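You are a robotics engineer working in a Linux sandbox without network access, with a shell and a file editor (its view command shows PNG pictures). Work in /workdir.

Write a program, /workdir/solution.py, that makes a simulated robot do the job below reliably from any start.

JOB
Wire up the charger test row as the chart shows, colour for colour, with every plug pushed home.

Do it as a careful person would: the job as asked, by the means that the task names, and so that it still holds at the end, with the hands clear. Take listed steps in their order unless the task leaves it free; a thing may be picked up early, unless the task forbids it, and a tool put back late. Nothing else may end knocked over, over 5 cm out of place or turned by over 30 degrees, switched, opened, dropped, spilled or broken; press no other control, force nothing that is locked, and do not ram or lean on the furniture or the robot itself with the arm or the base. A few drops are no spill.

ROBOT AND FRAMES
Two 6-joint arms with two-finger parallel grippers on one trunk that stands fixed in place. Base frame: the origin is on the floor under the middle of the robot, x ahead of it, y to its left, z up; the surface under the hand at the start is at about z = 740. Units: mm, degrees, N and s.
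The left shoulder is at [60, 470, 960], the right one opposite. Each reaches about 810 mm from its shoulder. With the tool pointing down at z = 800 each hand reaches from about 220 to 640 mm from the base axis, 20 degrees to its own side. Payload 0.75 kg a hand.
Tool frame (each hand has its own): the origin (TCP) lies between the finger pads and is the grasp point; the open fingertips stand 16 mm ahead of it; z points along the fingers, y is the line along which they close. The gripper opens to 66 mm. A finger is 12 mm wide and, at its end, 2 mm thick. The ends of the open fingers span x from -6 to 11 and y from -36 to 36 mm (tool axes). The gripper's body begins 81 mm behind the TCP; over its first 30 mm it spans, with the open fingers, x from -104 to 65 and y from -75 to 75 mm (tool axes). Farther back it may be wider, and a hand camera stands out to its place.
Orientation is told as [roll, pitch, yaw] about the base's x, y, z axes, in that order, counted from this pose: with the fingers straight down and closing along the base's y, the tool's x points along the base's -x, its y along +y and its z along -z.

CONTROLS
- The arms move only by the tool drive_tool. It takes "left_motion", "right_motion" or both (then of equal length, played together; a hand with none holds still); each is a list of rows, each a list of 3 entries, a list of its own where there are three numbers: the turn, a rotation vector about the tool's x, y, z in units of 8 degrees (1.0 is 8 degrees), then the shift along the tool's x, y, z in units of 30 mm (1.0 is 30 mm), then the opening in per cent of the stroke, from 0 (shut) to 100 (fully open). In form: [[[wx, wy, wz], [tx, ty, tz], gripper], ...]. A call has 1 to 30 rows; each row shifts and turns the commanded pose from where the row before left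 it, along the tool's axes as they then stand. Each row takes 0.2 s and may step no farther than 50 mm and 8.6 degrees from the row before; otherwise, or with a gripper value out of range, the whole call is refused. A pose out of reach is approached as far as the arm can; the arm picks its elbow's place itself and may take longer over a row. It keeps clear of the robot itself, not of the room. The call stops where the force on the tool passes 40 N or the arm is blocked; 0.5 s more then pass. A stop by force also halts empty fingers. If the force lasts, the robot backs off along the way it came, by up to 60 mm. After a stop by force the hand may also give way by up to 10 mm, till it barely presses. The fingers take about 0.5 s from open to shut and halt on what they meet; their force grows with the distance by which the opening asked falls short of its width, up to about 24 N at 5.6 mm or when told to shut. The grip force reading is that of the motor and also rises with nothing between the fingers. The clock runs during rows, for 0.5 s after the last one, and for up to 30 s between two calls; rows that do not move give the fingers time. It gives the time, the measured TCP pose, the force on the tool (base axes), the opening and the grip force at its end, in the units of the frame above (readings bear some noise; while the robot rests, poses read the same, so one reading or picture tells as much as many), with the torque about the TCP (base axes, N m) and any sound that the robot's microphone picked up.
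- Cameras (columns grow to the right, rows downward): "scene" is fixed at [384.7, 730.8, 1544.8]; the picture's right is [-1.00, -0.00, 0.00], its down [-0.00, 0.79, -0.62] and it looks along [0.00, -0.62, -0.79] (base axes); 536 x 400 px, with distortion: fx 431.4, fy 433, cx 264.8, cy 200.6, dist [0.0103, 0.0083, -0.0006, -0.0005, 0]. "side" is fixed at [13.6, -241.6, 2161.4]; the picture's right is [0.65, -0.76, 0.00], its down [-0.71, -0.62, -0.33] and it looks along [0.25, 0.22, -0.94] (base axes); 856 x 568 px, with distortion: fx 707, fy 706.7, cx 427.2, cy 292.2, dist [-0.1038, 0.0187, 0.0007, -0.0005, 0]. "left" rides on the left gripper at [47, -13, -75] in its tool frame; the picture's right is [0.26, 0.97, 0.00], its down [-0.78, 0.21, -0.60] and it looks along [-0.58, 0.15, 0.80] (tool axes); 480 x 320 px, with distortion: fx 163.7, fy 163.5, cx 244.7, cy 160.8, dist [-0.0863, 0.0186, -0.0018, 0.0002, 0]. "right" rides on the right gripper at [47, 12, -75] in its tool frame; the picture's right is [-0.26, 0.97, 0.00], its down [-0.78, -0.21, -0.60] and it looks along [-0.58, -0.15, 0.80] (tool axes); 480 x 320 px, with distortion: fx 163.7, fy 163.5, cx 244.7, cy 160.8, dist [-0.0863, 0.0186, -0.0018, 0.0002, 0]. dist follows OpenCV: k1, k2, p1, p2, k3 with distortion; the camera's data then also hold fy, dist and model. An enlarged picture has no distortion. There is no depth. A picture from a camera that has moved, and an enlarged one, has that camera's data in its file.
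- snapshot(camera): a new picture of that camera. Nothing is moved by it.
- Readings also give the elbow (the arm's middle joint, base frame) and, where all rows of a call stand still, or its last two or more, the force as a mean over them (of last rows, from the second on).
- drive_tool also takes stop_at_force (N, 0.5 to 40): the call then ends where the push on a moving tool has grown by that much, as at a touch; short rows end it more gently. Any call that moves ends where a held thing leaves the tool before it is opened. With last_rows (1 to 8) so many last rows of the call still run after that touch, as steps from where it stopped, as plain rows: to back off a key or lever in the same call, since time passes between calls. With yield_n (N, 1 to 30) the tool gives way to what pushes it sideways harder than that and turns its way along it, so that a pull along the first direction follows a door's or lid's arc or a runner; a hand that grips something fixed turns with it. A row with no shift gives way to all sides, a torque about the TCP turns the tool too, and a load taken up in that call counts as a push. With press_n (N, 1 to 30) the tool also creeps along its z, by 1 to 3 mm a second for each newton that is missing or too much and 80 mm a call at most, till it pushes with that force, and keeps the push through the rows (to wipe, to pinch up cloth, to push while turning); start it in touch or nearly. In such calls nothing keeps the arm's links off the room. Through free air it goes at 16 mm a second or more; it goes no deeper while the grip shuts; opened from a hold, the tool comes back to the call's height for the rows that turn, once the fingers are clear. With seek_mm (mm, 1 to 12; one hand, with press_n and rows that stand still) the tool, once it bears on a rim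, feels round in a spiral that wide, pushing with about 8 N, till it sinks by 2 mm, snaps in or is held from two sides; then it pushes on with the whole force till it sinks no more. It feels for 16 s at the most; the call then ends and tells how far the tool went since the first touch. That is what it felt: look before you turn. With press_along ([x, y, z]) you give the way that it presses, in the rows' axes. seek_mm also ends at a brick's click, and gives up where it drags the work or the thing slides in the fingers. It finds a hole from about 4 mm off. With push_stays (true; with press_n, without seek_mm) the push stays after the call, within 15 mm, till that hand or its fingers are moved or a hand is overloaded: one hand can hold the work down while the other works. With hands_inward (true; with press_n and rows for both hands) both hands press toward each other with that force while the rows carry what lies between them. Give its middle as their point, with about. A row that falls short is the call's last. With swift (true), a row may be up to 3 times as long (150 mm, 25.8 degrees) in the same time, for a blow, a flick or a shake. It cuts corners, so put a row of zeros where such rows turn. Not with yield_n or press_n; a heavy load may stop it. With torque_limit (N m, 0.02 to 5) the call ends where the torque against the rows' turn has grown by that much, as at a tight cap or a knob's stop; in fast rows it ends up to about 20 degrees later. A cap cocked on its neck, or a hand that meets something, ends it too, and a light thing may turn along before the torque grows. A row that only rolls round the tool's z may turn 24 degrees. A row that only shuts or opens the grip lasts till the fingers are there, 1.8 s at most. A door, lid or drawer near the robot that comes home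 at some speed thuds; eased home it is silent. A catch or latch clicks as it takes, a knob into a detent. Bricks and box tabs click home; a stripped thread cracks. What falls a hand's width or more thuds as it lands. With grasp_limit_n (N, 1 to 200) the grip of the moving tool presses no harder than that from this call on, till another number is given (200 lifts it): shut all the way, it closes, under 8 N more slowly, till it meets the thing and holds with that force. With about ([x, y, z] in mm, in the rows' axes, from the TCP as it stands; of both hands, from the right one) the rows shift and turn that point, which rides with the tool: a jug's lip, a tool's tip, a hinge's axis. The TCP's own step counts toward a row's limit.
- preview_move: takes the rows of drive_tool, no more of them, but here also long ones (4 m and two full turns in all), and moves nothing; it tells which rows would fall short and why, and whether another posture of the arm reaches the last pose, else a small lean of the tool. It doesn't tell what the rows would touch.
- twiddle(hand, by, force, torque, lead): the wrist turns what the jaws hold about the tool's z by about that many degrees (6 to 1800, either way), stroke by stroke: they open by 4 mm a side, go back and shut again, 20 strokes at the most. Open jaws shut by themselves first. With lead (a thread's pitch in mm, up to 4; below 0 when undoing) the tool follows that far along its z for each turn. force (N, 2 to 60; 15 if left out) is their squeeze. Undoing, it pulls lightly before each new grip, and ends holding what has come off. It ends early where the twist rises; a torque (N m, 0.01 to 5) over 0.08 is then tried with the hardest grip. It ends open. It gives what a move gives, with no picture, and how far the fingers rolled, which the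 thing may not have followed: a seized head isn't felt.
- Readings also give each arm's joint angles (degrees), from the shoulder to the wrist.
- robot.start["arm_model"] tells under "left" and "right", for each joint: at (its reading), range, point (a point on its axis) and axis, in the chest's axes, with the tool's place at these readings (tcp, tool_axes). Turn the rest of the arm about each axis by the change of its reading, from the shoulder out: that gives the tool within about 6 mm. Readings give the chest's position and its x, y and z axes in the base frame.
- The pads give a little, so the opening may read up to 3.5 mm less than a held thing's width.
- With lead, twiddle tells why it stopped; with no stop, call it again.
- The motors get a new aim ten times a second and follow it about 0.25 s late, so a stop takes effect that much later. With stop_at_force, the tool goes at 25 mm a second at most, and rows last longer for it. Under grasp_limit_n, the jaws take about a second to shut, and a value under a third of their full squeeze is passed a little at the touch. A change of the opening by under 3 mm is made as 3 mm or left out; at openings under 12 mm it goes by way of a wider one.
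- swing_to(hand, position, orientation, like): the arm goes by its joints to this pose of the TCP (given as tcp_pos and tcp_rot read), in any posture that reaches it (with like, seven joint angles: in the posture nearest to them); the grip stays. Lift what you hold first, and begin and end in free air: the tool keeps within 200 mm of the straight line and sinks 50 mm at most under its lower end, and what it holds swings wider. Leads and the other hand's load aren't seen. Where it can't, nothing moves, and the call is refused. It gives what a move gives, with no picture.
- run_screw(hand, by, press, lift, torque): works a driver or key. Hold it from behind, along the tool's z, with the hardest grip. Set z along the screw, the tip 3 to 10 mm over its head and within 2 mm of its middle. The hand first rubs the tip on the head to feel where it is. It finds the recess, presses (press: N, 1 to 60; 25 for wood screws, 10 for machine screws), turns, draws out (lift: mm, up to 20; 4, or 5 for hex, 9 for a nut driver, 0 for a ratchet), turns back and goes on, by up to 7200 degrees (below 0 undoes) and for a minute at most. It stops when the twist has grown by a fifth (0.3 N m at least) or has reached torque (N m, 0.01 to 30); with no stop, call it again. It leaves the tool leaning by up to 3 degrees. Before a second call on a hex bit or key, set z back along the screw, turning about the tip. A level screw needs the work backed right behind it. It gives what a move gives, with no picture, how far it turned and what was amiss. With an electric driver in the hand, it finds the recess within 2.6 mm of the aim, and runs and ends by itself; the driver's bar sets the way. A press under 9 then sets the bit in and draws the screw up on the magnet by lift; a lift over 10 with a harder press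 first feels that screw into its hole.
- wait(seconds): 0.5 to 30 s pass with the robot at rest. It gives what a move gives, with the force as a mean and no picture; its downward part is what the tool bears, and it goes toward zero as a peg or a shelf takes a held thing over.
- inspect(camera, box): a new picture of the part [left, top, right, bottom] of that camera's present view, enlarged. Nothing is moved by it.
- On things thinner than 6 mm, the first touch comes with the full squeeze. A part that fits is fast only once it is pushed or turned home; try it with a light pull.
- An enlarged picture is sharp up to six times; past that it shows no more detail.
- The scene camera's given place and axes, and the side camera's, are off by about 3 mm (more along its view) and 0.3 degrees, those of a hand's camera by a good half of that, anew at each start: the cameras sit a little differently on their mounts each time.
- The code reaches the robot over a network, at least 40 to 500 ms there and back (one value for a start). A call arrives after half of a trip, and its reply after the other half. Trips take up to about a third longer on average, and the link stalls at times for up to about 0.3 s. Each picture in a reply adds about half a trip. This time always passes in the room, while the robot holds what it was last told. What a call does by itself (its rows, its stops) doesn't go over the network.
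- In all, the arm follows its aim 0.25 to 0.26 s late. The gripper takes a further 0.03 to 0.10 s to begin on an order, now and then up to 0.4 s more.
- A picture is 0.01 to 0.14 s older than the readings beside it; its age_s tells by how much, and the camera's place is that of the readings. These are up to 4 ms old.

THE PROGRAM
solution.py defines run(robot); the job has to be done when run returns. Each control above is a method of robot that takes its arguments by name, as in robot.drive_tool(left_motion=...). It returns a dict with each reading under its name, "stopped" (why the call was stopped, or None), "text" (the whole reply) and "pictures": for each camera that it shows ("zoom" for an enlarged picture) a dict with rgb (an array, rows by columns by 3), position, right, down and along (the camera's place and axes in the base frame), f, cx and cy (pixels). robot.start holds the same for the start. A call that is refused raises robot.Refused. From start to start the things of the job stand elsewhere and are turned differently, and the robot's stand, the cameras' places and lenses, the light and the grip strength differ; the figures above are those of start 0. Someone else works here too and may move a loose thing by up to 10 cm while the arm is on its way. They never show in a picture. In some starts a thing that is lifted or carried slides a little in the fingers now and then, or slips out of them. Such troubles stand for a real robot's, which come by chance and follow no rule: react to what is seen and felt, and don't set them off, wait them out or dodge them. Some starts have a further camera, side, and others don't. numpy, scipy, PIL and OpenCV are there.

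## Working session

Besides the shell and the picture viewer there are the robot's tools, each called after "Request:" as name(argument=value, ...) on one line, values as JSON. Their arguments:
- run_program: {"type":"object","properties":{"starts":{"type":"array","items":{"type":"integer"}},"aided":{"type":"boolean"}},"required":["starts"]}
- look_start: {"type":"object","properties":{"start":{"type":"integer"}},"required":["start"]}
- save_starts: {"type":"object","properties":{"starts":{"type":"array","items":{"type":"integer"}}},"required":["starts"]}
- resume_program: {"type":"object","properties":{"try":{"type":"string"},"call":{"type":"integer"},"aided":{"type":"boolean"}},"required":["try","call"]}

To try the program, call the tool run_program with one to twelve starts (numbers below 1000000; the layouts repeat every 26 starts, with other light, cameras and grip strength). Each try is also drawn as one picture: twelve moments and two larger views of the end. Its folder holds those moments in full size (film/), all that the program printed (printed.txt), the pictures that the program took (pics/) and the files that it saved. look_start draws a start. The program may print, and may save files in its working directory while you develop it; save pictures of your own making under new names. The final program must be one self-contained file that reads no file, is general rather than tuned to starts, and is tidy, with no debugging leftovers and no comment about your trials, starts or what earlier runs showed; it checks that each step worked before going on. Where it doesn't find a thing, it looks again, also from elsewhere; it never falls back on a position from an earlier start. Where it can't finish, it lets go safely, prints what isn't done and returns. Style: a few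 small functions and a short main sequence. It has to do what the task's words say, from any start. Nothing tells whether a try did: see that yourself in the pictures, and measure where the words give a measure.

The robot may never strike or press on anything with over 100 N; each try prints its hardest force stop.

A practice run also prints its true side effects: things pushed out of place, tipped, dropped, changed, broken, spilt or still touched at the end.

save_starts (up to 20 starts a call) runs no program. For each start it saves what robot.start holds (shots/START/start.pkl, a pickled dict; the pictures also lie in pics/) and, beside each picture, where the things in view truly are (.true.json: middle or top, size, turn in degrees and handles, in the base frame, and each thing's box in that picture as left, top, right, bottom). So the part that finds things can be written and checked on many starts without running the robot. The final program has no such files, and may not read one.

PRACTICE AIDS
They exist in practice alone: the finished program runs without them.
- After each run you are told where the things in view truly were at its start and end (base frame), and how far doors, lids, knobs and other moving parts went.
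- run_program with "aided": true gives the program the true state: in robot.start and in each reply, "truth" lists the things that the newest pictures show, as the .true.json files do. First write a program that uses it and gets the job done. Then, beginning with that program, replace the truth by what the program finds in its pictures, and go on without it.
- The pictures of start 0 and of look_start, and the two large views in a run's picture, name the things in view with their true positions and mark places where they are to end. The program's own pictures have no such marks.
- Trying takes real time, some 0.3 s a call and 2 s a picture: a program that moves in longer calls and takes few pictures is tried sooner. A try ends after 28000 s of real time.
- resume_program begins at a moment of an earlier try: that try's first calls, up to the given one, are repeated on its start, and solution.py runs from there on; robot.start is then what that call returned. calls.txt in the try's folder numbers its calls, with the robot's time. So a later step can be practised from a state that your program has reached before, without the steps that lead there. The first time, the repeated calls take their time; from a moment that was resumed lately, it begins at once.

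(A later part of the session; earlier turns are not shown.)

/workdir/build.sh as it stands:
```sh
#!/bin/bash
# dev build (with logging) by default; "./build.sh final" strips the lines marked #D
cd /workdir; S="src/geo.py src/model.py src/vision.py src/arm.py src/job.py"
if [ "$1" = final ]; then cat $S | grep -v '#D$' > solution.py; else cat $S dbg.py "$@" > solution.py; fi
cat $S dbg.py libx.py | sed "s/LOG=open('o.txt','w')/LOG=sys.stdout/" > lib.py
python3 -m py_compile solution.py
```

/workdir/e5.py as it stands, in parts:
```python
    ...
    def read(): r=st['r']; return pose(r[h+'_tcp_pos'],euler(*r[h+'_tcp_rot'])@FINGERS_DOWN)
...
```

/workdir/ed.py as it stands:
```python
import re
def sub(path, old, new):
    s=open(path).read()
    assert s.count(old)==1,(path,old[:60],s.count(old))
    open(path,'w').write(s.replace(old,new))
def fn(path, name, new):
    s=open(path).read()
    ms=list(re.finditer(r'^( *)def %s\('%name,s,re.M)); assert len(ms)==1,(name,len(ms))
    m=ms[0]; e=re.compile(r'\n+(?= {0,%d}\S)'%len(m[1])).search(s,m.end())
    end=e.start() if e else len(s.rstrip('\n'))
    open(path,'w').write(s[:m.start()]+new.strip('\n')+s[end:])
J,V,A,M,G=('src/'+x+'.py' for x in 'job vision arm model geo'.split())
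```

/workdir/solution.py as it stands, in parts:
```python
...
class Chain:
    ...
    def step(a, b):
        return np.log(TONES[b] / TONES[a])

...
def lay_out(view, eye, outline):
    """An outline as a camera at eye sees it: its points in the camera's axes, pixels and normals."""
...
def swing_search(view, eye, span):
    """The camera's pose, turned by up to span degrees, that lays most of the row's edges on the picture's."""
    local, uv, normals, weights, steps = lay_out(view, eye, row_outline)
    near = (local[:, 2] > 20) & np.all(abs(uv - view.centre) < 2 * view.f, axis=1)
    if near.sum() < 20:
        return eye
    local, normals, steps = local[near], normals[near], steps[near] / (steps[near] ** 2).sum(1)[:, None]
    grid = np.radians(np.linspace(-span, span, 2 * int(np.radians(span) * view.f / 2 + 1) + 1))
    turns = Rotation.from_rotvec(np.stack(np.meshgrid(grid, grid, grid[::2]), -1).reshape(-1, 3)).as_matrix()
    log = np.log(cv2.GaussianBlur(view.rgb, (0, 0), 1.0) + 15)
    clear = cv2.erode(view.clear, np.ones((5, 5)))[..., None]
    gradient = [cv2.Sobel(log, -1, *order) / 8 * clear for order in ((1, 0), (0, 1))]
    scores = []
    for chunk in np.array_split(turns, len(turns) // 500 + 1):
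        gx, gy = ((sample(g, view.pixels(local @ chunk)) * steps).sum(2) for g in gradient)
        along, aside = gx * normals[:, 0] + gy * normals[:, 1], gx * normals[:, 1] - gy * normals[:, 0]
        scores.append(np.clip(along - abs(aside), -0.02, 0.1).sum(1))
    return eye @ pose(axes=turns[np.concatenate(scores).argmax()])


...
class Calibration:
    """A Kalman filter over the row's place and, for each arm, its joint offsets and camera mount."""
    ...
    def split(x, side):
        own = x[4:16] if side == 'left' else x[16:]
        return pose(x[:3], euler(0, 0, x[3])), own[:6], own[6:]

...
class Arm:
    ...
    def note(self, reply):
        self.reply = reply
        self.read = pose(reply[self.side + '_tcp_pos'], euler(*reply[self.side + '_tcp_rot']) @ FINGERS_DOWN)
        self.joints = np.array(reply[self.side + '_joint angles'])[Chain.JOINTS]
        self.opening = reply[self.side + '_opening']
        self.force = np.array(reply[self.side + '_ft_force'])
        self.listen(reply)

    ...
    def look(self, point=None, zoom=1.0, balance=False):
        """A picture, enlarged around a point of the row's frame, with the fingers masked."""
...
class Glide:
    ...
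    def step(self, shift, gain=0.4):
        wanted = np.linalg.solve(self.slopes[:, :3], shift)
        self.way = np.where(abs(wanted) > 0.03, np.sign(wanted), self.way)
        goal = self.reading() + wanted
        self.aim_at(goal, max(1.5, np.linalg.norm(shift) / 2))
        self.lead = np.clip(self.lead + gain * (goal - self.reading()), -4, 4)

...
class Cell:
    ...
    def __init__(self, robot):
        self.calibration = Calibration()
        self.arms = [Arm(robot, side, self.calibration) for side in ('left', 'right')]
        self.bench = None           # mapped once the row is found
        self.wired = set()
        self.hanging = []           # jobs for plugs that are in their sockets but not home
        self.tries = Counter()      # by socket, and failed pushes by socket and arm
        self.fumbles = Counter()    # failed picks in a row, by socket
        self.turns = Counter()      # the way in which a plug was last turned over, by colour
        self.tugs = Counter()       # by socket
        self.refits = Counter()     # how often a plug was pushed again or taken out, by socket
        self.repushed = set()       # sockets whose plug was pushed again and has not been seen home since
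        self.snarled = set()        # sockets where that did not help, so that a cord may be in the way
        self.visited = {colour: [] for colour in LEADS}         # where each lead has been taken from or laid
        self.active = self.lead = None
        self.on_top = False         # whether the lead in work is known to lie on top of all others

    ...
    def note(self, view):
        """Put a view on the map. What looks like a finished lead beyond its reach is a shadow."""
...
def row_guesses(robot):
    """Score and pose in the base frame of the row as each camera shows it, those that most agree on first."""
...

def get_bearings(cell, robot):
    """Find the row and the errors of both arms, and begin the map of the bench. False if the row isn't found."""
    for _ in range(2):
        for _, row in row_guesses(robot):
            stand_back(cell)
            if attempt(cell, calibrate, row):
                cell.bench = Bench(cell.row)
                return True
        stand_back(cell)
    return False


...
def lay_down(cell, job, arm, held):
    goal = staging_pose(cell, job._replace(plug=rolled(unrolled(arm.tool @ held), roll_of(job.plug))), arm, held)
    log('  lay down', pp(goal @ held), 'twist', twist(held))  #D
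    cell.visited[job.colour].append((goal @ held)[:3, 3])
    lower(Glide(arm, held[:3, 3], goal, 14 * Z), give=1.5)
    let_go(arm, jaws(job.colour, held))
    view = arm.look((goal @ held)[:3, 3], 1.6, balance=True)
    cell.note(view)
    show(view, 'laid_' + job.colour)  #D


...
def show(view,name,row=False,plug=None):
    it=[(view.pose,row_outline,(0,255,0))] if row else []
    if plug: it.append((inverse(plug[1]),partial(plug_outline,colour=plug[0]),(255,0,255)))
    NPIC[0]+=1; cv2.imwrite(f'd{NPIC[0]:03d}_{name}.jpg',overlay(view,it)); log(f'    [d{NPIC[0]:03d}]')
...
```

View /workdir/m.png

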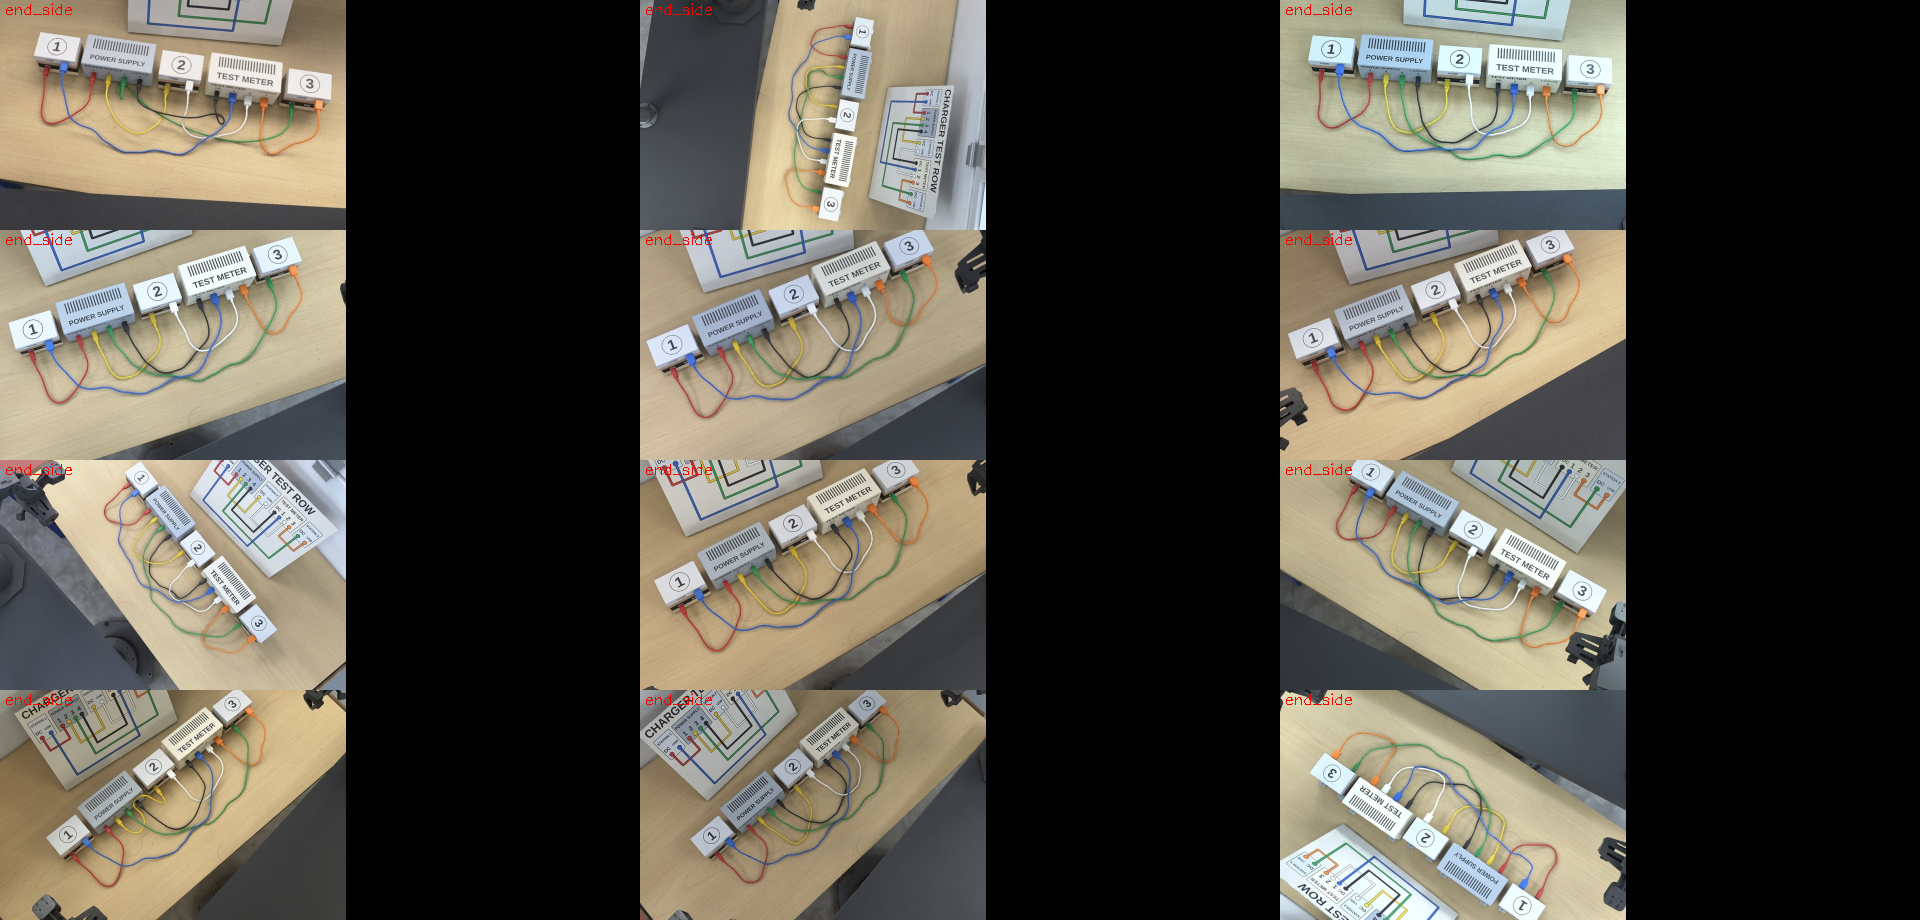

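```bash
cd /workdir && cp -r src old/src_042 && cat > e2.py <<'E'
from ed import *
s=open(G).read()
doc='''"""Wire up the charger test row: each of the seven leads goes into the two sockets that the chart gives it.

The robot finds the row, calibrates its arms and hand cameras on it, and maps the leads on the bench by colour.
Lead by lead it then takes a plug, looks at how it sits in the fingers, steers it into its socket and pushes till it
snaps in. A plug that is buried or lies awkwardly is first drawn out, turned over or laid down somewhere handier.
In the end every plug is looked at, and one that is not home is pushed again or plugged in anew.
"""
'''
if not s.startswith('"""'): open(G,'w').write(doc+s)
E
python3 e2.py; ./build.sh final; wc -l solution.py; python3 -m pyflakes solution.py 2>&1 | head; awk 'length>120' solution.py; grep -n -E "\blog\(|show\(|showmap|rec_|film\(|\bsys\b|\btime\.|view\.plug|scores|pp\(|open\(|#D|pickle" solution.py
cat > lint.py <<'E'
import ast,sys,builtins,re
src=open('solution.py').read(); t=ast.parse(src)
loads={n.id for n in ast.walk(t) if isinstance(n,ast.Name) and isinstance(n.ctx,ast.Load)}
attrs={n.attr for n in ast.walk(t) if isinstance(n,ast.Attribute) and isinstance(n.ctx,ast.Load)}
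top=set()
for n in t.body:
    if isinstance(n,(ast.FunctionDef,ast.ClassDef)): top.add(n.name)
    elif isinstance(n,ast.Assign): top|={m.id for x in n.targets for m in ast.walk(x) if isinstance(m,ast.Name)}
    elif isinstance(n,(ast.Import,ast.ImportFrom)): top|={(a.asname or a.name).split('.')[0] for a in n.names}
print('unused top',top-loads)
for c in t.body:
    if isinstance(c,ast.ClassDef):
        for f in c.body:
            if isinstance(f,ast.FunctionDef) and f.name not in attrs and f.name!='__init__': print('unused method',c.name,f.name)
print('unused attrs',{n.attr for n in ast.walk(t) if isinstance(n,ast.Attribute) and isinstance(n.ctx,ast.Store)}-attrs)
for f in ast.walk(t):
    if isinstance(f,ast.FunctionDef):
        L={n.id for n in ast.walk(f) if isinstance(n,ast.Name) and isinstance(n.ctx,ast.Load)}
        S={n.id for n in ast.walk(f) if isinstance(n,ast.Name) and isinstance(n.ctx,ast.Store)}|{a.arg for n in ast.walk(f) if isinstance(n,ast.arguments) for a in n.args+[x for x in (n.vararg,n.kwarg) if x]}|{n.name for n in ast.walk(f) if isinstance(n,ast.FunctionDef) and n is not f}
        if S-L-{'_','self'}: print('unused local',f.name,S-L-{'_','self'})
        und=L-S-top-set(dir(builtins))
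        if und and f.col_offset<=4 and f in t.body+[g for c in t.body if isinstance(c,ast.ClassDef) for g in c.body]: print('undefined',f.name,und)
        if f.end_lineno-f.lineno>30: print('long',f.name,f.end_lineno-f.lineno+1)
E
python3 lint.py
```

```text
2177 solution.py
python3.13: No module named pyflakes
298:        return np.log(TONES[b] / TONES[a])
395:    r, g, b = np.moveaxis(np.log(np.maximum(rgb, 0) + 12), -1, 0)
527:    log = np.log(cv2.GaussianBlur(view.rgb, (0, 0), 1.0) + 15)
530:    scores = []
534:        scores.append(np.clip(along - abs(aside), -0.02, 0.1).sum(1))
535:    return eye @ pose(axes=turns[np.concatenate(scores).argmax()])
624:        log = np.log(rgb + 8)
734:            scores = body + 0.4 * tail - 0.6 * halo - 0.9 * nose - 0.1 * self.shares(soft, places, (17, 20), (-6, 0, 6))
735:            found.append((scores.max(), lying(*places[scores.argmax()])))
unused top {'run'}
unused attrs set()
long row_edges 52
unused local swing_search {'weights'}
undefined move {'pace'}
undefined shift {'pace'}
```

```bash
cd /workdir && cat > e3.py <<'E'
from ed import *
sub(V,"    local, uv, normals, weights, steps = lay_out(view, eye, row_outline)\n","    local, uv, normals, _, steps = lay_out(view, eye, row_outline)\n")
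sub(J,'''    view = arm.look((goal @ held)[:3, 3], 1.6, balance=True)
    cell.note(view)
    show(view, 'laid_' + job.colour)  #D
''','''    cell.note(arm.look((goal @ held)[:3, 3], 1.6, balance=True))
''')
E
python3 e3.py; ./build.sh final; python3 lint.py; grep -n "#" solution.py | grep -v -- "-----" | cut -c1-150; sed -n '/^def carry/,$p' solution.py | tail -100
```

```text
unused top {'run'}
unused attrs set()
long row_edges 52
undefined move {'pace'}
undefined shift {'pace'}
203:# Everything is placed in the row's frame: the origin is on the bench under the middle
204:# of the front faces, x runs into the boxes, y to the left and z up.
209:STATION_SIZE = (70.6, 53.2, 80.1)       # depth, half width, height
214:EDGE = -305.0                           # the x of the bench's front edge
215:STAND = (np.array([-400.0, -900, 800]), np.array([181.0, 900, 832]))      # the robot's own slab, base frame
242:# A plug's frame: the origin in the middle of its body, x toward the tip.
243:BODY = 13.0                             # half length of the body
244:TIP, NECK = 23.0, -21.5                 # where it ends, and where it can be held behind the body
245:CORD = 2.2                              # a cord's radius
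273:# The hand in tool axes, as convex parts. A finger's y counts outward from its pad.
866:    PLAY = np.array([0.15, 0.85, 0.5, 0.25, 0.25, 0.2])       # half the friction dead band of each joint
867:    STIFFNESS = np.array([3.4, 3.8, 5.0, 2.0, 2.0, 2.0])      # N m a degree
868:    SAFE = 112.0                                              # a height of the TCP that clears everything
960:        for _ in range(3):      # far out, the arm rises slowly
1082:MOST_TRIES = 26                                         # for one socket
1083:WEDGE = 6.0                                             # an opening that neither pinches nor gathers cords
1084:PINCH = 16.0                                            # the opening with which the fingers come down around a cord
1085:Job = namedtuple('Job', 'colour socket plug hoist')     # hoist: None, or how the lead is lifted clear and laid anew
1086:Hoist = namedtuple('Hoist', 'arm spot')                 # spot is where the held plug is at the end of that
1087:Way = namedtuple('Way', 'cost kind arm tilt held')      # held is the pose of what is taken in the tool's frame
1155:        self.bench = None           # mapped once the row is found
1157:        self.hanging = []           # jobs for plugs that are in their sockets but not home
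1158:        self.tries = Counter()      # by socket, and failed pushes by socket and arm
1159:        self.fumbles = Counter()    # failed picks in a row, by socket
1160:        self.turns = Counter()      # the way in which a plug was last turned over, by colour
1161:        self.tugs = Counter()       # by socket
1162:        self.refits = Counter()     # how often a plug was pushed again or taken out, by socket
1163:        self.repushed = set()       # sockets whose plug was pushed again and has not been seen home since
1164:        self.snarled = set()        # sockets where that did not help, so that a cord may be in the way
1165:        self.visited = {colour: [] for colour in LEADS}         # where each lead has been taken from or laid
1167:        self.on_top = False         # whether the lead in work is known to lie on top of all others
1596:              (-150, 250, 15, 20), (-140, 360, 10, -30), (-160, 140, 25, 0))    # x, y, tilt and yaw of the left hand
1726:        end_on = 45 < tilt_of(guess) < 90       # the plug's back alone fits such a pose too well
2120:        cell.wired.add(nearest_socket(job))     # so that it is checked again, whatever happens now
            raise
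    if job.socket in cell.wired:
        let_go(arm, jaws(colour) - 2)
    else:
        lay_down(cell, job, arm, held)


def prepare_spot(cell, job, way):
    """Look afresh at where the plug is likely to be laid down."""
    held = upright(rolled(way.held, roll_of(job.plug)), job.colour)
    for _ in range(3):
        spot = (staging_pose(cell, job, way.arm, held) @ held)[:3, 3] * [1, 1, 0]
        if cell.bench.stale[cell.bench.within(spot, 35)].mean() < 0.2:
            break
        overlook(cell, spot, 1.7)


def look_for(cell, job):
    """Search the bench and the socket for a plug that is not on the map, and draw its lead out if it doesn't show."""
    survey(cell, job.colour)
    if not cell.bench.plugs(job.colour):
        cell.tries[job.socket] += 1 if cell.bench.traced(job.colour).any() else 6
        end = cell.bench.lost_end(job.colour, np.mean(CHART[job.colour], axis=0))
        if not check_socket(cell, job.colour, job.socket):
            tug(cell, job, end, end)


def work_on(cell, job):
    """Bring a plug one step nearer to being home in its socket."""
    colour, socket, plug, _ = job
    if plug is None:
        return look_for(cell, job)
    plug = plug if is_in_socket(plug) else examine(cell, job)
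    if plug is None:
        return
    job = job._replace(plug=plug)
    way = plan(cell, job)
    cell.tries[socket] += 1
    if is_in_socket(plug):
        pushable = way.kind and not job.hoist and is_straight(cell, socket, plug) and plug[0, 0] > 0.96
        if pushable and socket in cell.repushed:
            cell.snarled.add(socket)
            pushable, way = False, staging_way(cell, colour, plug, cell.arms)
        cell.wired.add(nearest_socket(job))     # so that it is checked again, whatever happens now
        if pushable and reseat(cell, job, way):
            return
    elif not way.kind or may_tug(cell, job) and is_buried(cell, job):
        if tug(cell, job, plug[:3, 3], apply(plug, -55 * X)):
            return
    if way.kind in ('stage', 'turn') and not job.hoist:
        prepare_spot(cell, job, way)
    if way.kind:
        (turn_over if way.kind == 'turn' else carry)(cell, job, way)


def attempt(cell, step, *arguments):
    """Do a step. If it goes wrong, free the hand and give None."""
    try:
        return step(cell, *arguments)
    except Setback:
        for _ in range(2 * bool(cell.active)):
            with suppress(Setback):
                return let_go(cell.active, cell.active.opening + 10)


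def wire_up(cell):
    """Work until a last look finds nothing left to do. The row is also checked whenever a plug is heard to pop out."""
    checked, pops = False, 0
    for _ in range(160):
        job = fresh_job(cell) if cell.heard('pop') == pops else None
        if job:
            checked = False
            attempt(cell, work_on, job)
        elif checked and cell.heard('pop') == pops:
            break
        else:
            pops = cell.heard('pop')
            checked = attempt(cell, check_row)


def stand_back(cell):
    for arm in cell.arms:
        cell.active = arm
        attempt(cell, lambda _: arm.park())
    cell.active = None


def report(cell):
    for colour in LEADS:
        if cell.open_sockets(colour):
            print(f'Not done: {len(cell.open_sockets(colour))} plug(s) of the {colour} lead are not home.')


def run(robot):
    cell = Cell(robot)
    if get_bearings(cell, robot):
        survey(cell)
        wire_up(cell)
        stand_back(cell)
    report(cell)
```

```bash
cd /workdir && cat > e4.py <<'E'
from ed import *
sub(J,'''        return step(cell, *arguments)
    except Setback:
''','''        return step(cell, *arguments)
    except (Setback, cell.robot.Refused):
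''')
sub(J,'''        self.calibration = Calibration()
        self.arms =''','''        self.robot, self.calibration = robot, Calibration()
        self.arms =''')
sub(J,'def get_bearings(cell, robot):','def get_bearings(cell):')
sub(J,'for _, row in row_guesses(robot):','for _, row in row_guesses(cell.robot):')
sub(J,'if get_bearings(cell, robot):','if get_bearings(cell):')
E
python3 e4.py; ./build.sh final; python3 lint.py; grep -rn "Refused" old/*/*.py *.py 2>/dev/null | head -5; cp solution.py old/final_043.py
```

```text
unused top {'run'}
unused attrs set()
long row_edges 52
undefined move {'pace'}
undefined shift {'pace'}
e4.py:5:    except (Setback, cell.robot.Refused):
lib.py:2183:    except (Setback, cell.robot.Refused):
solution.py:2136:    except (Setback, cell.robot.Refused):
```

Request:
run_program(starts=[132,133,134,135,136,137,138,139,140,141,142,143])

```text
start 132: the program ran to its end; ended at 8147 s after 5233 calls; force stops 14, the hardest at 40 N; side effects: none; picture: runs/043_start132/film.png
truly, at the start (base frame, mm): red lead middle [425.0, 189.0, 743.0]; red plug middle [472.0, 345.0, 746.0], turned -16.0 degrees; red plug middle [386.0, 31.0, 746.0], turned 169.0 degrees; yellow lead middle [260.0, -217.0, 743.0]; yellow plug middle [330.0, -64.0, 746.0], turned -25.0 degrees; yellow plug middle [190.0, -369.0, 746.0], turned 155.0 degrees; green lead middle [371.0, -4.0, 742.0]; green plug middle [419.0, 308.0, 746.0], turned -8.0 degrees; green plug middle [334.0, -318.0, 746.0], turned 172.0 degrees; black lead middle [347.0, -25.0, 743.0]; black plug middle [360.0, 173.0, 746.0], turned -4.0 degrees; black plug middle [334.0, -224.0, 746.0], turned 176.0 degrees; blue lead middle [247.0, 103.0, 742.0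]; blue plug middle [282.0, 417.0, 746.0], turned -7.0 degrees; blue plug middle [212.0, -210.0, 746.0], turned 174.0 degrees; white lead middle [315.0, 165.0, 743.0]
truly, at the end (base frame, mm): red lead middle [413.0, 268.0, 757.0]; red plug middle [502.0, 319.0, 770.0], turned -96.0 degrees; red plug middle [489.0, 194.0, 774.0], turned -95.0 degrees; yellow lead middle [394.0, 85.0, 757.0]; yellow plug middle [485.0, 155.0, 774.0], turned -96.0 degrees; yellow plug middle [469.0, 2.0, 770.0], turned -96.0 degrees; green lead middle [343.0, -79.0, 752.0]; green plug middle [436.0, -313.0, 770.0], turned -97.0 degrees; green plug middle [481.0, 115.0, 774.0], turned -66.0 degrees; black lead middle [370.0, -17.0, 759.0]; black plug middle [455.0, -123.0, 774.0], turned -97.0 degrees; black plug middle [477.0, 75.0, 774.0], turned -94.0 degrees; blue lead middle [284.0, -47.0, 756.0]; blue plug middle [275.0, -285.0, 749.0], turned -54.0 degrees; blue plug middle [306.0, -17.0, 752.0], turned -32.0 degrees; white lead middle [376.0, -118.0, 774.0]
Not done: 2 plug(s) of the blue lead are not home.

start 133: the program ran to its end; ended at 2326 s after 1281 calls; force stops 2, the hardest at 40 N; side effects: none; picture: runs/043_start133/film.png
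truly, at the start (base frame, mm): red lead middle [480.0, 178.0, 743.0]; red plug middle [458.0, 340.0, 746.0], turned 8.0 degrees; red plug middle [501.0, 17.0, 746.0], turned -172.0 degrees; yellow lead middle [353.0, -262.0, 743.0]; yellow plug middle [364.0, -94.0, 746.0], turned -4.0 degrees; yellow plug middle [343.0, -430.0, 746.0], turned 176.0 degrees; green lead middle [336.0, -100.0, 743.0]; green plug middle [367.0, 212.0, 746.0], turned -5.0 degrees; green plug middle [303.0, -412.0, 746.0], turned 175.0 degrees; black lead middle [432.0, -47.0, 743.0]; black plug middle [415.0, 151.0, 746.0], turned 6.0 degrees; black plug middle [452.0, -244.0, 746.0], turned -172.0 degrees; blue lead middle [340.0, 11.0, 745.0]; blue plug middle [354.0, 324.0, 746.0], turned -3.0 degrees; blue plug middle [319.0, -302.0, 750.0], turned 174.0 degrees; white lead middle [391.0, 166.0, 743.0]
truly, at the end (base frame, mm): red lead middle [463.0, 218.0, 760.0]; red plug middle [539.0, 144.0, 775.0], turned -96.0 degrees; red plug middle [552.0, 269.0, 770.0], turned -96.0 degrees; yellow lead middle [445.0, 40.0, 757.0]; yellow plug middle [535.0, 105.0, 774.0], turned -96.0 degrees; yellow plug middle [519.0, -47.0, 770.0], turned -96.0 degrees; green lead middle [407.0, -116.0, 759.0]; green plug middle [531.0, 65.0, 774.0], turned -95.0 degrees; green plug middle [486.0, -363.0, 771.0], turned -97.0 degrees; black lead middle [422.0, -64.0, 757.0]; black plug middle [506.0, -173.0, 774.0], turned -97.0 degrees; black plug middle [527.0, 25.0, 774.0], turned -94.0 degrees; blue lead middle [406.0, 6.0, 761.0]; blue plug middle [546.0, 215.0, 808.0], turned -96.0 degrees; blue plug middle [501.0, -214.0, 775.0], turned -96.0 degrees; white lead middle [441.0, -206.0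, 777.0]

start 134: the program ran to its end; ended at 4086 s after 2292 calls; force stops 14, the hardest at 40 N; side effects: none; picture: runs/043_start134/film.png
truly, at the start (base frame, mm): red lead middle [484.0, 133.0, 743.0]; red plug middle [499.0, 295.0, 746.0], turned -7.0 degrees; red plug middle [483.0, -30.0, 746.0], turned -176.0 degrees; yellow lead middle [336.0, -267.0, 744.0]; yellow plug middle [319.0, -100.0, 746.0], turned 6.0 degrees; yellow plug middle [344.0, -435.0, 746.0], turned 179.0 degrees; green lead middle [387.0, 6.0, 742.0]; green plug middle [463.0, 312.0, 746.0], turned -13.0 degrees; green plug middle [312.0, -298.0, 746.0], turned 178.0 degrees; black lead middle [405.0, -23.0, 744.0]; black plug middle [284.0, 129.0, 746.0], turned 48.0 degrees; black plug middle [470.0, -207.0, 746.0], turned -174.0 degrees; blue lead middle [292.0, -54.0, 742.0]; blue plug middle [354.0, 255.0, 746.0], turned -11.0 degrees; blue plug middle [230.0, -363.0, 746.0], turned 169.0 degrees; white lead middle [473.0, 262.0, 744.0]
truly, at the end (base frame, mm): red lead middle [462.0, 218.0, 761.0]; red plug middle [539.0, 144.0, 774.0], turned -96.0 degrees; red plug middle [552.0, 269.0, 771.0], turned -96.0 degrees; yellow lead middle [443.0, 37.0, 759.0]; yellow plug middle [535.0, 105.0, 774.0], turned -95.0 degrees; yellow plug middle [519.0, -47.0, 770.0], turned -97.0 degrees; green lead middle [384.0, -133.0, 752.0]; green plug middle [486.0, -363.0, 770.0], turned -99.0 degrees; green plug middle [531.0, 65.0, 774.0], turned -94.0 degrees; black lead middle [422.0, -65.0, 756.0]; black plug middle [527.0, 25.0, 774.0], turned -96.0 degrees; black plug middle [506.0, -174.0, 774.0], turned -96.0 degrees; blue lead middle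 [404.0, 16.0, 759.0]; blue plug middle [501.0, -213.0, 774.0], turned -98.0 degrees; blue plug middle [546.0, 215.0, 807.0], turned -95.0 degrees; white lead middle [447.0, -157.0, 770.0]

start 135: the program ran to its end; ended at 3031 s after 1767 calls; force stops 7, the hardest at 40 N; side effects: none; picture: runs/043_start135/film.png
truly, at the start (base frame, mm): red lead middle [517.0, 317.0, 743.0]; red plug middle [527.0, 479.0, 746.0], turned -4.0 degrees; red plug middle [507.0, 154.0, 746.0], turned 176.0 degrees; yellow lead middle [388.0, -183.0, 743.0]; yellow plug middle [375.0, -15.0, 746.0], turned 4.0 degrees; yellow plug middle [401.0, -350.0, 746.0], turned -176.0 degrees; green lead middle [345.0, 39.0, 742.0]; green plug middle [435.0, 342.0, 746.0], turned -19.0 degrees; green plug middle [268.0, -267.0, 746.0], turned 166.0 degrees; black lead middle [402.0, 35.0, 743.0]; black plug middle [409.0, 234.0, 746.0], turned -4.0 degrees; black plug middle [398.0, -163.0, 746.0], turned 179.0 degrees; blue lead middle [267.0, 99.0, 742.0]; blue plug middle [310.0, 411.0, 746.0], turned -8.0 degrees; blue plug middle [224.0, -214.0, 746.0], turned 172.0 degrees; white lead middle [405.0, 328.0, 743.0]
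truly, at the end (base frame, mm): red lead middle [463.0, 369.0, 757.0]; red plug middle [539.0, 295.0, 773.0], turned -96.0 degrees; red plug middle [552.0, 419.0, 770.0], turned -97.0 degrees; yellow lead middle [444.0, 187.0, 758.0]; yellow plug middle [519.0, 102.0, 769.0], turned -95.0 degrees; yellow plug middle [535.0, 255.0, 774.0], turned -96.0 degrees; green lead middle [385.0, 10.0, 751.0]; green plug middle [486.0, -214.0, 770.0], turned -96.0 degrees; green plug middle [531.0, 215.0, 773.0], turned -95.0 degrees; black lead middle [423.0, 85.0, 758.0]; black plug middle [506.0, -24.0, 774.0], turned -96.0 degrees; black plug middle [527.0, 175.0, 774.0], turned -96.0 degrees; blue lead middle [403.0, 163.0, 761.0]; blue plug middle [546.0, 365.0, 807.0], turned -95.0 degrees; blue plug middle [501.0, -64.0, 774.0], turned -96.0 degrees; white lead middle [425.0, -16.0, 770.0]

start 136: the program ran to its end; ended at 3844 s after 2062 calls; force stops 15, the hardest at 40 N; side effects: none; picture: runs/043_start136/film.png
truly, at the start (base frame, mm): red lead middle [477.0, 195.0, 743.0]; red plug middle [525.0, 349.0, 746.0], turned -10.0 degrees; red plug middle [386.0, 64.0, 746.0], turned 133.0 degrees; yellow lead middle [391.0, -219.0, 744.0]; yellow plug middle [458.0, -65.0, 749.0], turned -26.0 degrees; yellow plug middle [338.0, -378.0, 746.0], turned 165.0 degrees; green lead middle [287.0, -46.0, 742.0]; green plug middle [319.0, 268.0, 746.0], turned -6.0 degrees; green plug middle [256.0, -360.0, 746.0], turned 174.0 degrees; black lead middle [447.0, -79.0, 743.0]; black plug middle [447.0, 118.0, 750.0], turned 5.0 degrees; black plug middle [429.0, -277.0, 746.0], turned 172.0 degrees; blue lead middle [230.0, -144.0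, 742.0]; blue plug middle [263.0, 170.0, 746.0], turned -6.0 degrees; blue plug middle [197.0, -458.0, 746.0], turned 174.0 degrees; white lead middle [406.0, 113.0, 743.0]
truly, at the end (base frame, mm): red lead middle [412.0, 168.0, 758.0]; red plug middle [502.0, 219.0, 770.0], turned -95.0 degrees; red plug middle [488.0, 94.0, 774.0], turned -95.0 degrees; yellow lead middle [395.0, -10.0, 758.0]; yellow plug middle [469.0, -97.0, 769.0], turned -98.0 degrees; yellow plug middle [485.0, 55.0, 774.0], turned -96.0 degrees; green lead middle [337.0, -204.0, 751.0]; green plug middle [436.0, -413.0, 770.0], turned -98.0 degrees; green plug middle [480.0, 15.0, 774.0], turned -94.0 degrees; black lead middle [372.0, -117.0, 757.0]; black plug middle [456.0, -223.0, 774.0], turned -97.0 degrees; black plug middle [477.0, -25.0, 774.0], turned -96.0 degrees; blue lead middle [367.0, -43.0, 758.0]; blue plug middle [496.0, 165.0, 808.0], turned 85.0 degrees; blue plug middle [451.0, -263.0, 774.0], turned 82.0 degrees; white lead middle [378.0, -214.0, 766.0]

start 137: the program ran to its end; ended at 2551 s after 1366 calls; force stops 0; side effects: none; picture: runs/043_start137/film.png
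truly, at the start (base frame, mm): red lead middle [543.0, 336.0, 743.0]; red plug middle [610.0, 484.0, 746.0], turned -29.0 degrees; red plug middle [486.0, 183.0, 746.0], turned 158.0 degrees; yellow lead middle [396.0, -243.0, 743.0]; yellow plug middle [479.0, -97.0, 746.0], turned -31.0 degrees; yellow plug middle [317.0, -391.0, 746.0], turned 151.0 degrees; green lead middle [383.0, 32.0, 743.0]; green plug middle [455.0, 332.0, 746.0], turned 0.0 degrees; green plug middle [307.0, -268.0, 746.0], turned 174.0 degrees; black lead middle [416.0, 73.0, 743.0]; black plug middle [441.0, 270.0, 746.0], turned -10.0 degrees; black plug middle [400.0, -124.0, 746.0], turned 177.0 degrees; blue lead middle [337.0, 99.0, 743.0]; blue plug middle [319.0, 412.0, 746.0], turned 5.0 degrees; blue plug middle [374.0, -212.0, 746.0], turned -172.0 degrees; white lead middle [393.0, 318.0, 743.0]
truly, at the end (base frame, mm): red lead middle [461.0, 314.0, 758.0]; red plug middle [539.0, 245.0, 774.0], turned -96.0 degrees; red plug middle [552.0, 368.0, 770.0], turned -94.0 degrees; yellow lead middle [444.0, 138.0, 756.0]; yellow plug middle [535.0, 204.0, 774.0], turned -95.0 degrees; yellow plug middle [519.0, 53.0, 770.0], turned -96.0 degrees; green lead middle [384.0, -33.0, 755.0]; green plug middle [486.0, -263.0, 770.0], turned -100.0 degrees; green plug middle [531.0, 165.0, 773.0], turned 148.0 degrees; black lead middle [464.0, -25.0, 764.0]; black plug middle [506.0, -75.0, 774.0], turned -93.0 degrees; black plug middle [526.0, 123.0, 774.0], turned -89.0 degrees; blue lead middle [402.0, 105.0, 760.0]; blue plug middle [546.0, 315.0, 807.0], turned -96.0 degrees; blue plug middle [501.0, -113.0, 773.0], turned -97.0 degrees; white lead middle [426.0, -64.0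, 771.0]

start 138: the program ran to its end; ended at 2261 s after 1430 calls; force stops 8, the hardest at 40 N; side effects: none; picture: runs/043_start138/film.png
truly, at the start (base frame, mm): red lead middle [470.0, 149.0, 743.0]; red plug middle [497.0, 310.0, 746.0], turned -8.0 degrees; red plug middle [442.0, -11.0, 746.0], turned 171.0 degrees; yellow lead middle [349.0, -304.0, 743.0]; yellow plug middle [371.0, -137.0, 746.0], turned -7.0 degrees; yellow plug middle [328.0, -471.0, 746.0], turned 173.0 degrees; green lead middle [316.0, -89.0, 742.0]; green plug middle [362.0, 223.0, 746.0], turned -9.0 degrees; green plug middle [264.0, -401.0, 746.0], turned 171.0 degrees; black lead middle [402.0, -14.0, 743.0]; black plug middle [423.0, 183.0, 749.0], turned -6.0 degrees; black plug middle [382.0, -212.0, 746.0], turned 174.0 degrees; blue lead middle [317.0, 94.0, 742.0]; blue plug middle [352.0, 408.0, 746.0], turned -6.0 degrees; blue plug middle [280.0, -219.0, 746.0], turned 172.0 degrees; white lead middle [453.0, 257.0, 743.0]
truly, at the end (base frame, mm): red lead middle [465.0, 223.0, 759.0]; red plug middle [552.0, 269.0, 770.0], turned -96.0 degrees; red plug middle [539.0, 144.0, 774.0], turned -95.0 degrees; yellow lead middle [444.0, 38.0, 759.0]; yellow plug middle [519.0, -47.0, 770.0], turned -96.0 degrees; yellow plug middle [535.0, 105.0, 774.0], turned -96.0 degrees; green lead middle [384.0, -141.0, 752.0]; green plug middle [486.0, -363.0, 770.0], turned -97.0 degrees; green plug middle [531.0, 65.0, 774.0], turned -95.0 degrees; black lead middle [422.0, -66.0, 756.0]; black plug middle [506.0, -174.0, 774.0], turned -96.0 degrees; black plug middle [526.0, 25.0, 774.0], turned -94.0 degrees; blue lead middle [403.0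, 13.0, 762.0]; blue plug middle [546.0, 215.0, 808.0], turned -96.0 degrees; blue plug middle [501.0, -214.0, 774.0], turned -96.0 degrees; white lead middle [425.0, -172.0, 770.0]

start 139: the program ran to its end; ended at 1907 s after 1223 calls; force stops 19, the hardest at 40 N; side effects: none; picture: runs/043_start139/film.png
truly, at the start (base frame, mm): red lead middle [473.0, 357.0, 743.0]; red plug middle [481.0, 520.0, 746.0], turned -3.0 degrees; red plug middle [464.0, 194.0, 746.0], turned 177.0 degrees; yellow lead middle [355.0, -152.0, 743.0]; yellow plug middle [337.0, 15.0, 746.0], turned 8.0 degrees; yellow plug middle [370.0, -319.0, 746.0], turned -175.0 degrees; green lead middle [339.0, 58.0, 742.0]; green plug middle [328.0, 371.0, 746.0], turned -4.0 degrees; green plug middle [343.0, -257.0, 746.0], turned -179.0 degrees; black lead middle [419.0, 164.0, 743.0]; black plug middle [416.0, 361.0, 746.0], turned 11.0 degrees; black plug middle [397.0, -33.0, 746.0], turned 172.0 degrees; blue lead middle [340.0, 243.0, 743.0]; blue plug middle [397.0, 552.0, 746.0], turned -13.0 degrees; blue plug middle [269.0, -63.0, 746.0], turned 168.0 degrees; white lead middle [421.0, 264.0, 743.0]
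truly, at the end (base frame, mm): red lead middle [462.0, 358.0, 761.0]; red plug middle [539.0, 294.0, 774.0], turned -94.0 degrees; red plug middle [552.0, 419.0, 770.0], turned -96.0 degrees; yellow lead middle [444.0, 187.0, 759.0]; yellow plug middle [519.0, 103.0, 770.0], turned -96.0 degrees; yellow plug middle [535.0, 255.0, 774.0], turned -95.0 degrees; green lead middle [385.0, 16.0, 752.0]; green plug middle [531.0, 215.0, 773.0], turned -95.0 degrees; green plug middle [486.0, -213.0, 770.0], turned -97.0 degrees; black lead middle [422.0, 84.0, 754.0]; black plug middle [506.0, -23.0, 774.0], turned -98.0 degrees; black plug middle [527.0, 175.0, 774.0], turned -96.0 degrees; blue lead middle [404.0, 167.0, 760.0]; blue plug middle [546.0, 365.0, 808.0], turned -96.0 degrees; blue plug middle [501.0, -63.0, 774.0], turned -97.0 degrees; white lead middle [428.0, -12.0, 765.0]

start 140: the program ran to its end; ended at 2583 s after 1541 calls; force stops 1, the hardest at 40 N; side effects: none; picture: runs/043_start140/film.png
truly, at the start (base frame, mm): red lead middle [441.0, 304.0, 743.0]; red plug middle [474.0, 464.0, 746.0], turned -12.0 degrees; red plug middle [408.0, 144.0, 746.0], turned 168.0 degrees; yellow lead middle [254.0, -107.0, 743.0]; yellow plug middle [315.0, 50.0, 746.0], turned -19.0 degrees; yellow plug middle [186.0, -261.0, 746.0], turned 155.0 degrees; green lead middle [332.0, 65.0, 743.0]; green plug middle [409.0, 371.0, 746.0], turned -14.0 degrees; green plug middle [256.0, -241.0, 746.0], turned 166.0 degrees; black lead middle [346.0, 135.0, 743.0]; black plug middle [360.0, 331.0, 746.0], turned -10.0 degrees; black plug middle [328.0, -60.0, 746.0], turned 164.0 degrees; blue lead middle [254.0, 145.0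, 742.0]; blue plug middle [298.0, 457.0, 746.0], turned -8.0 degrees; blue plug middle [209.0, -167.0, 746.0], turned 172.0 degrees; white lead middle [321.0, 352.0, 743.0]
truly, at the end (base frame, mm): red lead middle [413.0, 368.0, 760.0]; red plug middle [489.0, 294.0, 774.0], turned -95.0 degrees; red plug middle [502.0, 420.0, 770.0], turned -97.0 degrees; yellow lead middle [393.0, 188.0, 762.0]; yellow plug middle [469.0, 103.0, 770.0], turned -96.0 degrees; yellow plug middle [485.0, 255.0, 775.0], turned -96.0 degrees; green lead middle [369.0, 7.0, 757.0]; green plug middle [436.0, -213.0, 770.0], turned -97.0 degrees; green plug middle [481.0, 215.0, 773.0], turned -96.0 degrees; black lead middle [373.0, 85.0, 755.0]; black plug middle [477.0, 175.0, 774.0], turned -95.0 degrees; black plug middle [456.0, -24.0, 774.0], turned -95.0 degrees; blue lead middle [353.0, 165.0, 760.0]; blue plug middle [496.0, 365.0, 808.0], turned -94.0 degrees; blue plug middle [451.0, -63.0, 774.0], turned -97.0 degrees; white lead middle [388.0, -42.0, 769.0]

start 141: the program ran to its end; ended at 2274 s after 1475 calls; force stops 1, the hardest at 40 N; side effects: none; picture: runs/043_start141/film.png
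truly, at the start (base frame, mm): red lead middle [474.0, 326.0, 744.0]; red plug middle [519.0, 483.0, 746.0], turned -16.0 degrees; red plug middle [424.0, 171.0, 747.0], turned 159.0 degrees; yellow lead middle [326.0, -187.0, 743.0]; yellow plug middle [323.0, -19.0, 746.0], turned 1.0 degrees; yellow plug middle [329.0, -355.0, 746.0], turned -179.0 degrees; green lead middle [310.0, 2.0, 742.0]; green plug middle [370.0, 312.0, 746.0], turned -11.0 degrees; green plug middle [250.0, -308.0, 746.0], turned 169.0 degrees; black lead middle [358.0, -13.0, 743.0]; black plug middle [369.0, 185.0, 746.0], turned -3.0 degrees; black plug middle [347.0, -212.0, 746.0], turned 177.0 degrees; blue lead middle [225.0, 46.0, 742.0]; blue plug middle [268.0, 359.0, 746.0], turned -8.0 degrees; blue plug middle [182.0, -266.0, 746.0], turned 172.0 degrees; white lead middle [441.0, 228.0, 743.0]
truly, at the end (base frame, mm): red lead middle [412.0, 319.0, 760.0]; red plug middle [488.0, 245.0, 774.0], turned -96.0 degrees; red plug middle [502.0, 369.0, 770.0], turned -96.0 degrees; yellow lead middle [393.0, 137.0, 759.0]; yellow plug middle [485.0, 205.0, 773.0], turned -96.0 degrees; yellow plug middle [469.0, 53.0, 770.0], turned -96.0 degrees; green lead middle [335.0, -39.0, 752.0]; green plug middle [436.0, -263.0, 770.0], turned -97.0 degrees; green plug middle [481.0, 165.0, 774.0], turned -95.0 degrees; black lead middle [372.0, 35.0, 756.0]; black plug middle [456.0, -73.0, 774.0], turned -97.0 degrees; black plug middle [477.0, 125.0, 774.0], turned -96.0 degrees; blue lead middle [353.0, 115.0, 760.0]; blue plug middle [496.0, 315.0, 807.0], turned -95.0 degrees; blue plug middle [451.0, -113.0, 774.0], turned -97.0 degrees; white lead middle [380.0, -63.0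, 765.0]

start 142: the program ran to its end; ended at 2949 s after 1587 calls; force stops 18, the hardest at 40 N; side effects: none; picture: runs/043_start142/film.png
truly, at the start (base frame, mm): red lead middle [503.0, 218.0, 743.0]; red plug middle [502.0, 381.0, 746.0], turned 1.0 degrees; red plug middle [496.0, 55.0, 746.0], turned 174.0 degrees; yellow lead middle [431.0, -208.0, 743.0]; yellow plug middle [439.0, -40.0, 746.0], turned -3.0 degrees; yellow plug middle [423.0, -375.0, 746.0], turned 177.0 degrees; green lead middle [381.0, -95.0, 742.0]; green plug middle [412.0, 219.0, 746.0], turned -6.0 degrees; green plug middle [348.0, -409.0, 746.0], turned 174.0 degrees; black lead middle [520.0, 65.0, 743.0]; black plug middle [567.0, 258.0, 746.0], turned -14.0 degrees; black plug middle [457.0, -122.0, 746.0], turned 161.0 degrees; blue lead middle [385.0, 51.0, 743.0]; blue plug middle [401.0, 366.0, 746.0], turned -3.0 degrees; blue plug middle [396.0, -263.0, 746.0], turned -168.0 degrees; white lead middle [437.0, 293.0, 743.0]
truly, at the end (base frame, mm): red lead middle [513.0, 268.0, 757.0]; red plug middle [589.0, 195.0, 774.0], turned -95.0 degrees; red plug middle [602.0, 319.0, 770.0], turned -95.0 degrees; yellow lead middle [494.0, 90.0, 758.0]; yellow plug middle [569.0, 4.0, 770.0], turned -99.0 degrees; yellow plug middle [585.0, 155.0, 774.0], turned -96.0 degrees; green lead middle [435.0, -85.0, 752.0]; green plug middle [580.0, 115.0, 774.0], turned -95.0 degrees; green plug middle [536.0, -313.0, 770.0], turned -97.0 degrees; black lead middle [474.0, -13.0, 758.0]; black plug middle [555.0, -123.0, 774.0], turned -96.0 degrees; black plug middle [576.0, 75.0, 774.0], turned -96.0 degrees; blue lead middle [453.0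, 61.0, 762.0]; blue plug middle [551.0, -162.0, 775.0], turned -98.0 degrees; blue plug middle [596.0, 265.0, 808.0], turned -96.0 degrees; white lead middle [475.0, -114.0, 772.0]

start 143: the program ran to its end; ended at 4188 s after 2703 calls; force stops 15, the hardest at 40 N; side effects: none; picture: runs/043_start143/film.png
truly, at the start (base frame, mm): red lead middle [514.0, 186.0, 743.0]; red plug middle [534.0, 348.0, 746.0], turned -7.0 degrees; red plug middle [493.0, 24.0, 746.0], turned 173.0 degrees; yellow lead middle [335.0, -298.0, 743.0]; yellow plug middle [349.0, -130.0, 746.0], turned -5.0 degrees; yellow plug middle [322.0, -465.0, 746.0], turned 175.0 degrees; green lead middle [313.0, -106.0, 743.0]; green plug middle [376.0, 203.0, 747.0], turned -17.0 degrees; green plug middle [261.0, -418.0, 746.0], turned 171.0 degrees; black lead middle [416.0, -129.0, 743.0]; black plug middle [435.0, 69.0, 746.0], turned -5.0 degrees; black plug middle [398.0, -327.0, 746.0], turned 175.0 degrees; blue lead middle [352.0, 97.0, 744.0]; blue plug middle [428.0, 399.0, 746.0], turned -14.0 degrees; blue plug middle [263.0, -201.0, 746.0], turned 172.0 degrees; white lead middle [355.0, 180.0, 743.0]
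truly, at the end (base frame, mm): red lead middle [462.0, 218.0, 759.0]; red plug middle [539.0, 145.0, 774.0], turned -96.0 degrees; red plug middle [551.0, 269.0, 771.0], turned -96.0 degrees; yellow lead middle [443.0, 39.0, 760.0]; yellow plug middle [519.0, -46.0, 770.0], turned -98.0 degrees; yellow plug middle [535.0, 105.0, 774.0], turned -96.0 degrees; green lead middle [389.0, -124.0, 751.0]; green plug middle [531.0, 65.0, 774.0], turned -96.0 degrees; green plug middle [486.0, -363.0, 770.0], turned -97.0 degrees; black lead middle [427.0, -49.0, 757.0]; black plug middle [526.0, 26.0, 774.0], turned -96.0 degrees; black plug middle [506.0, -173.0, 774.0], turned -99.0 degrees; blue lead middle [405.0, 19.0, 760.0]; blue plug middle [501.0, -213.0, 774.0], turned -97.0 degrees; blue plug middle [546.0, 216.0, 808.0], turned -96.0 degrees; white lead middle [464.0, -138.0, 782.0]
```

```bash
cd /workdir; ls runs/043_start132 runs/043_start132/film; ls runs/043_start132/pics | wc -l; ls runs/043_start132/pics | tail -4; tail -3 runs/043_start132/calls.txt | cut -c1-250; cat runs/043_start13[3-9]/printed.txt runs/043_start14?/printed.txt
```

```text
runs/043_start132:
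calls.txt
film
film.png
pics
printed.txt
solution.py

runs/043_start132/film:
00_0s.png
01_112s.png
02_284s.png
03_843s.png
04_1279s.png
05_1940s.png
06_2646s.png
07_3254s.png
08_4000s.png
09_5454s.png
10_6701s.png
11_8147s.png
2872
978_zoom.json
978_zoom.png
984_zoom.json
984_zoom.png
5231 8143.5 s inspect
5232 8145.0 s drive_tool
5233 8147.2 s drive_tool
```

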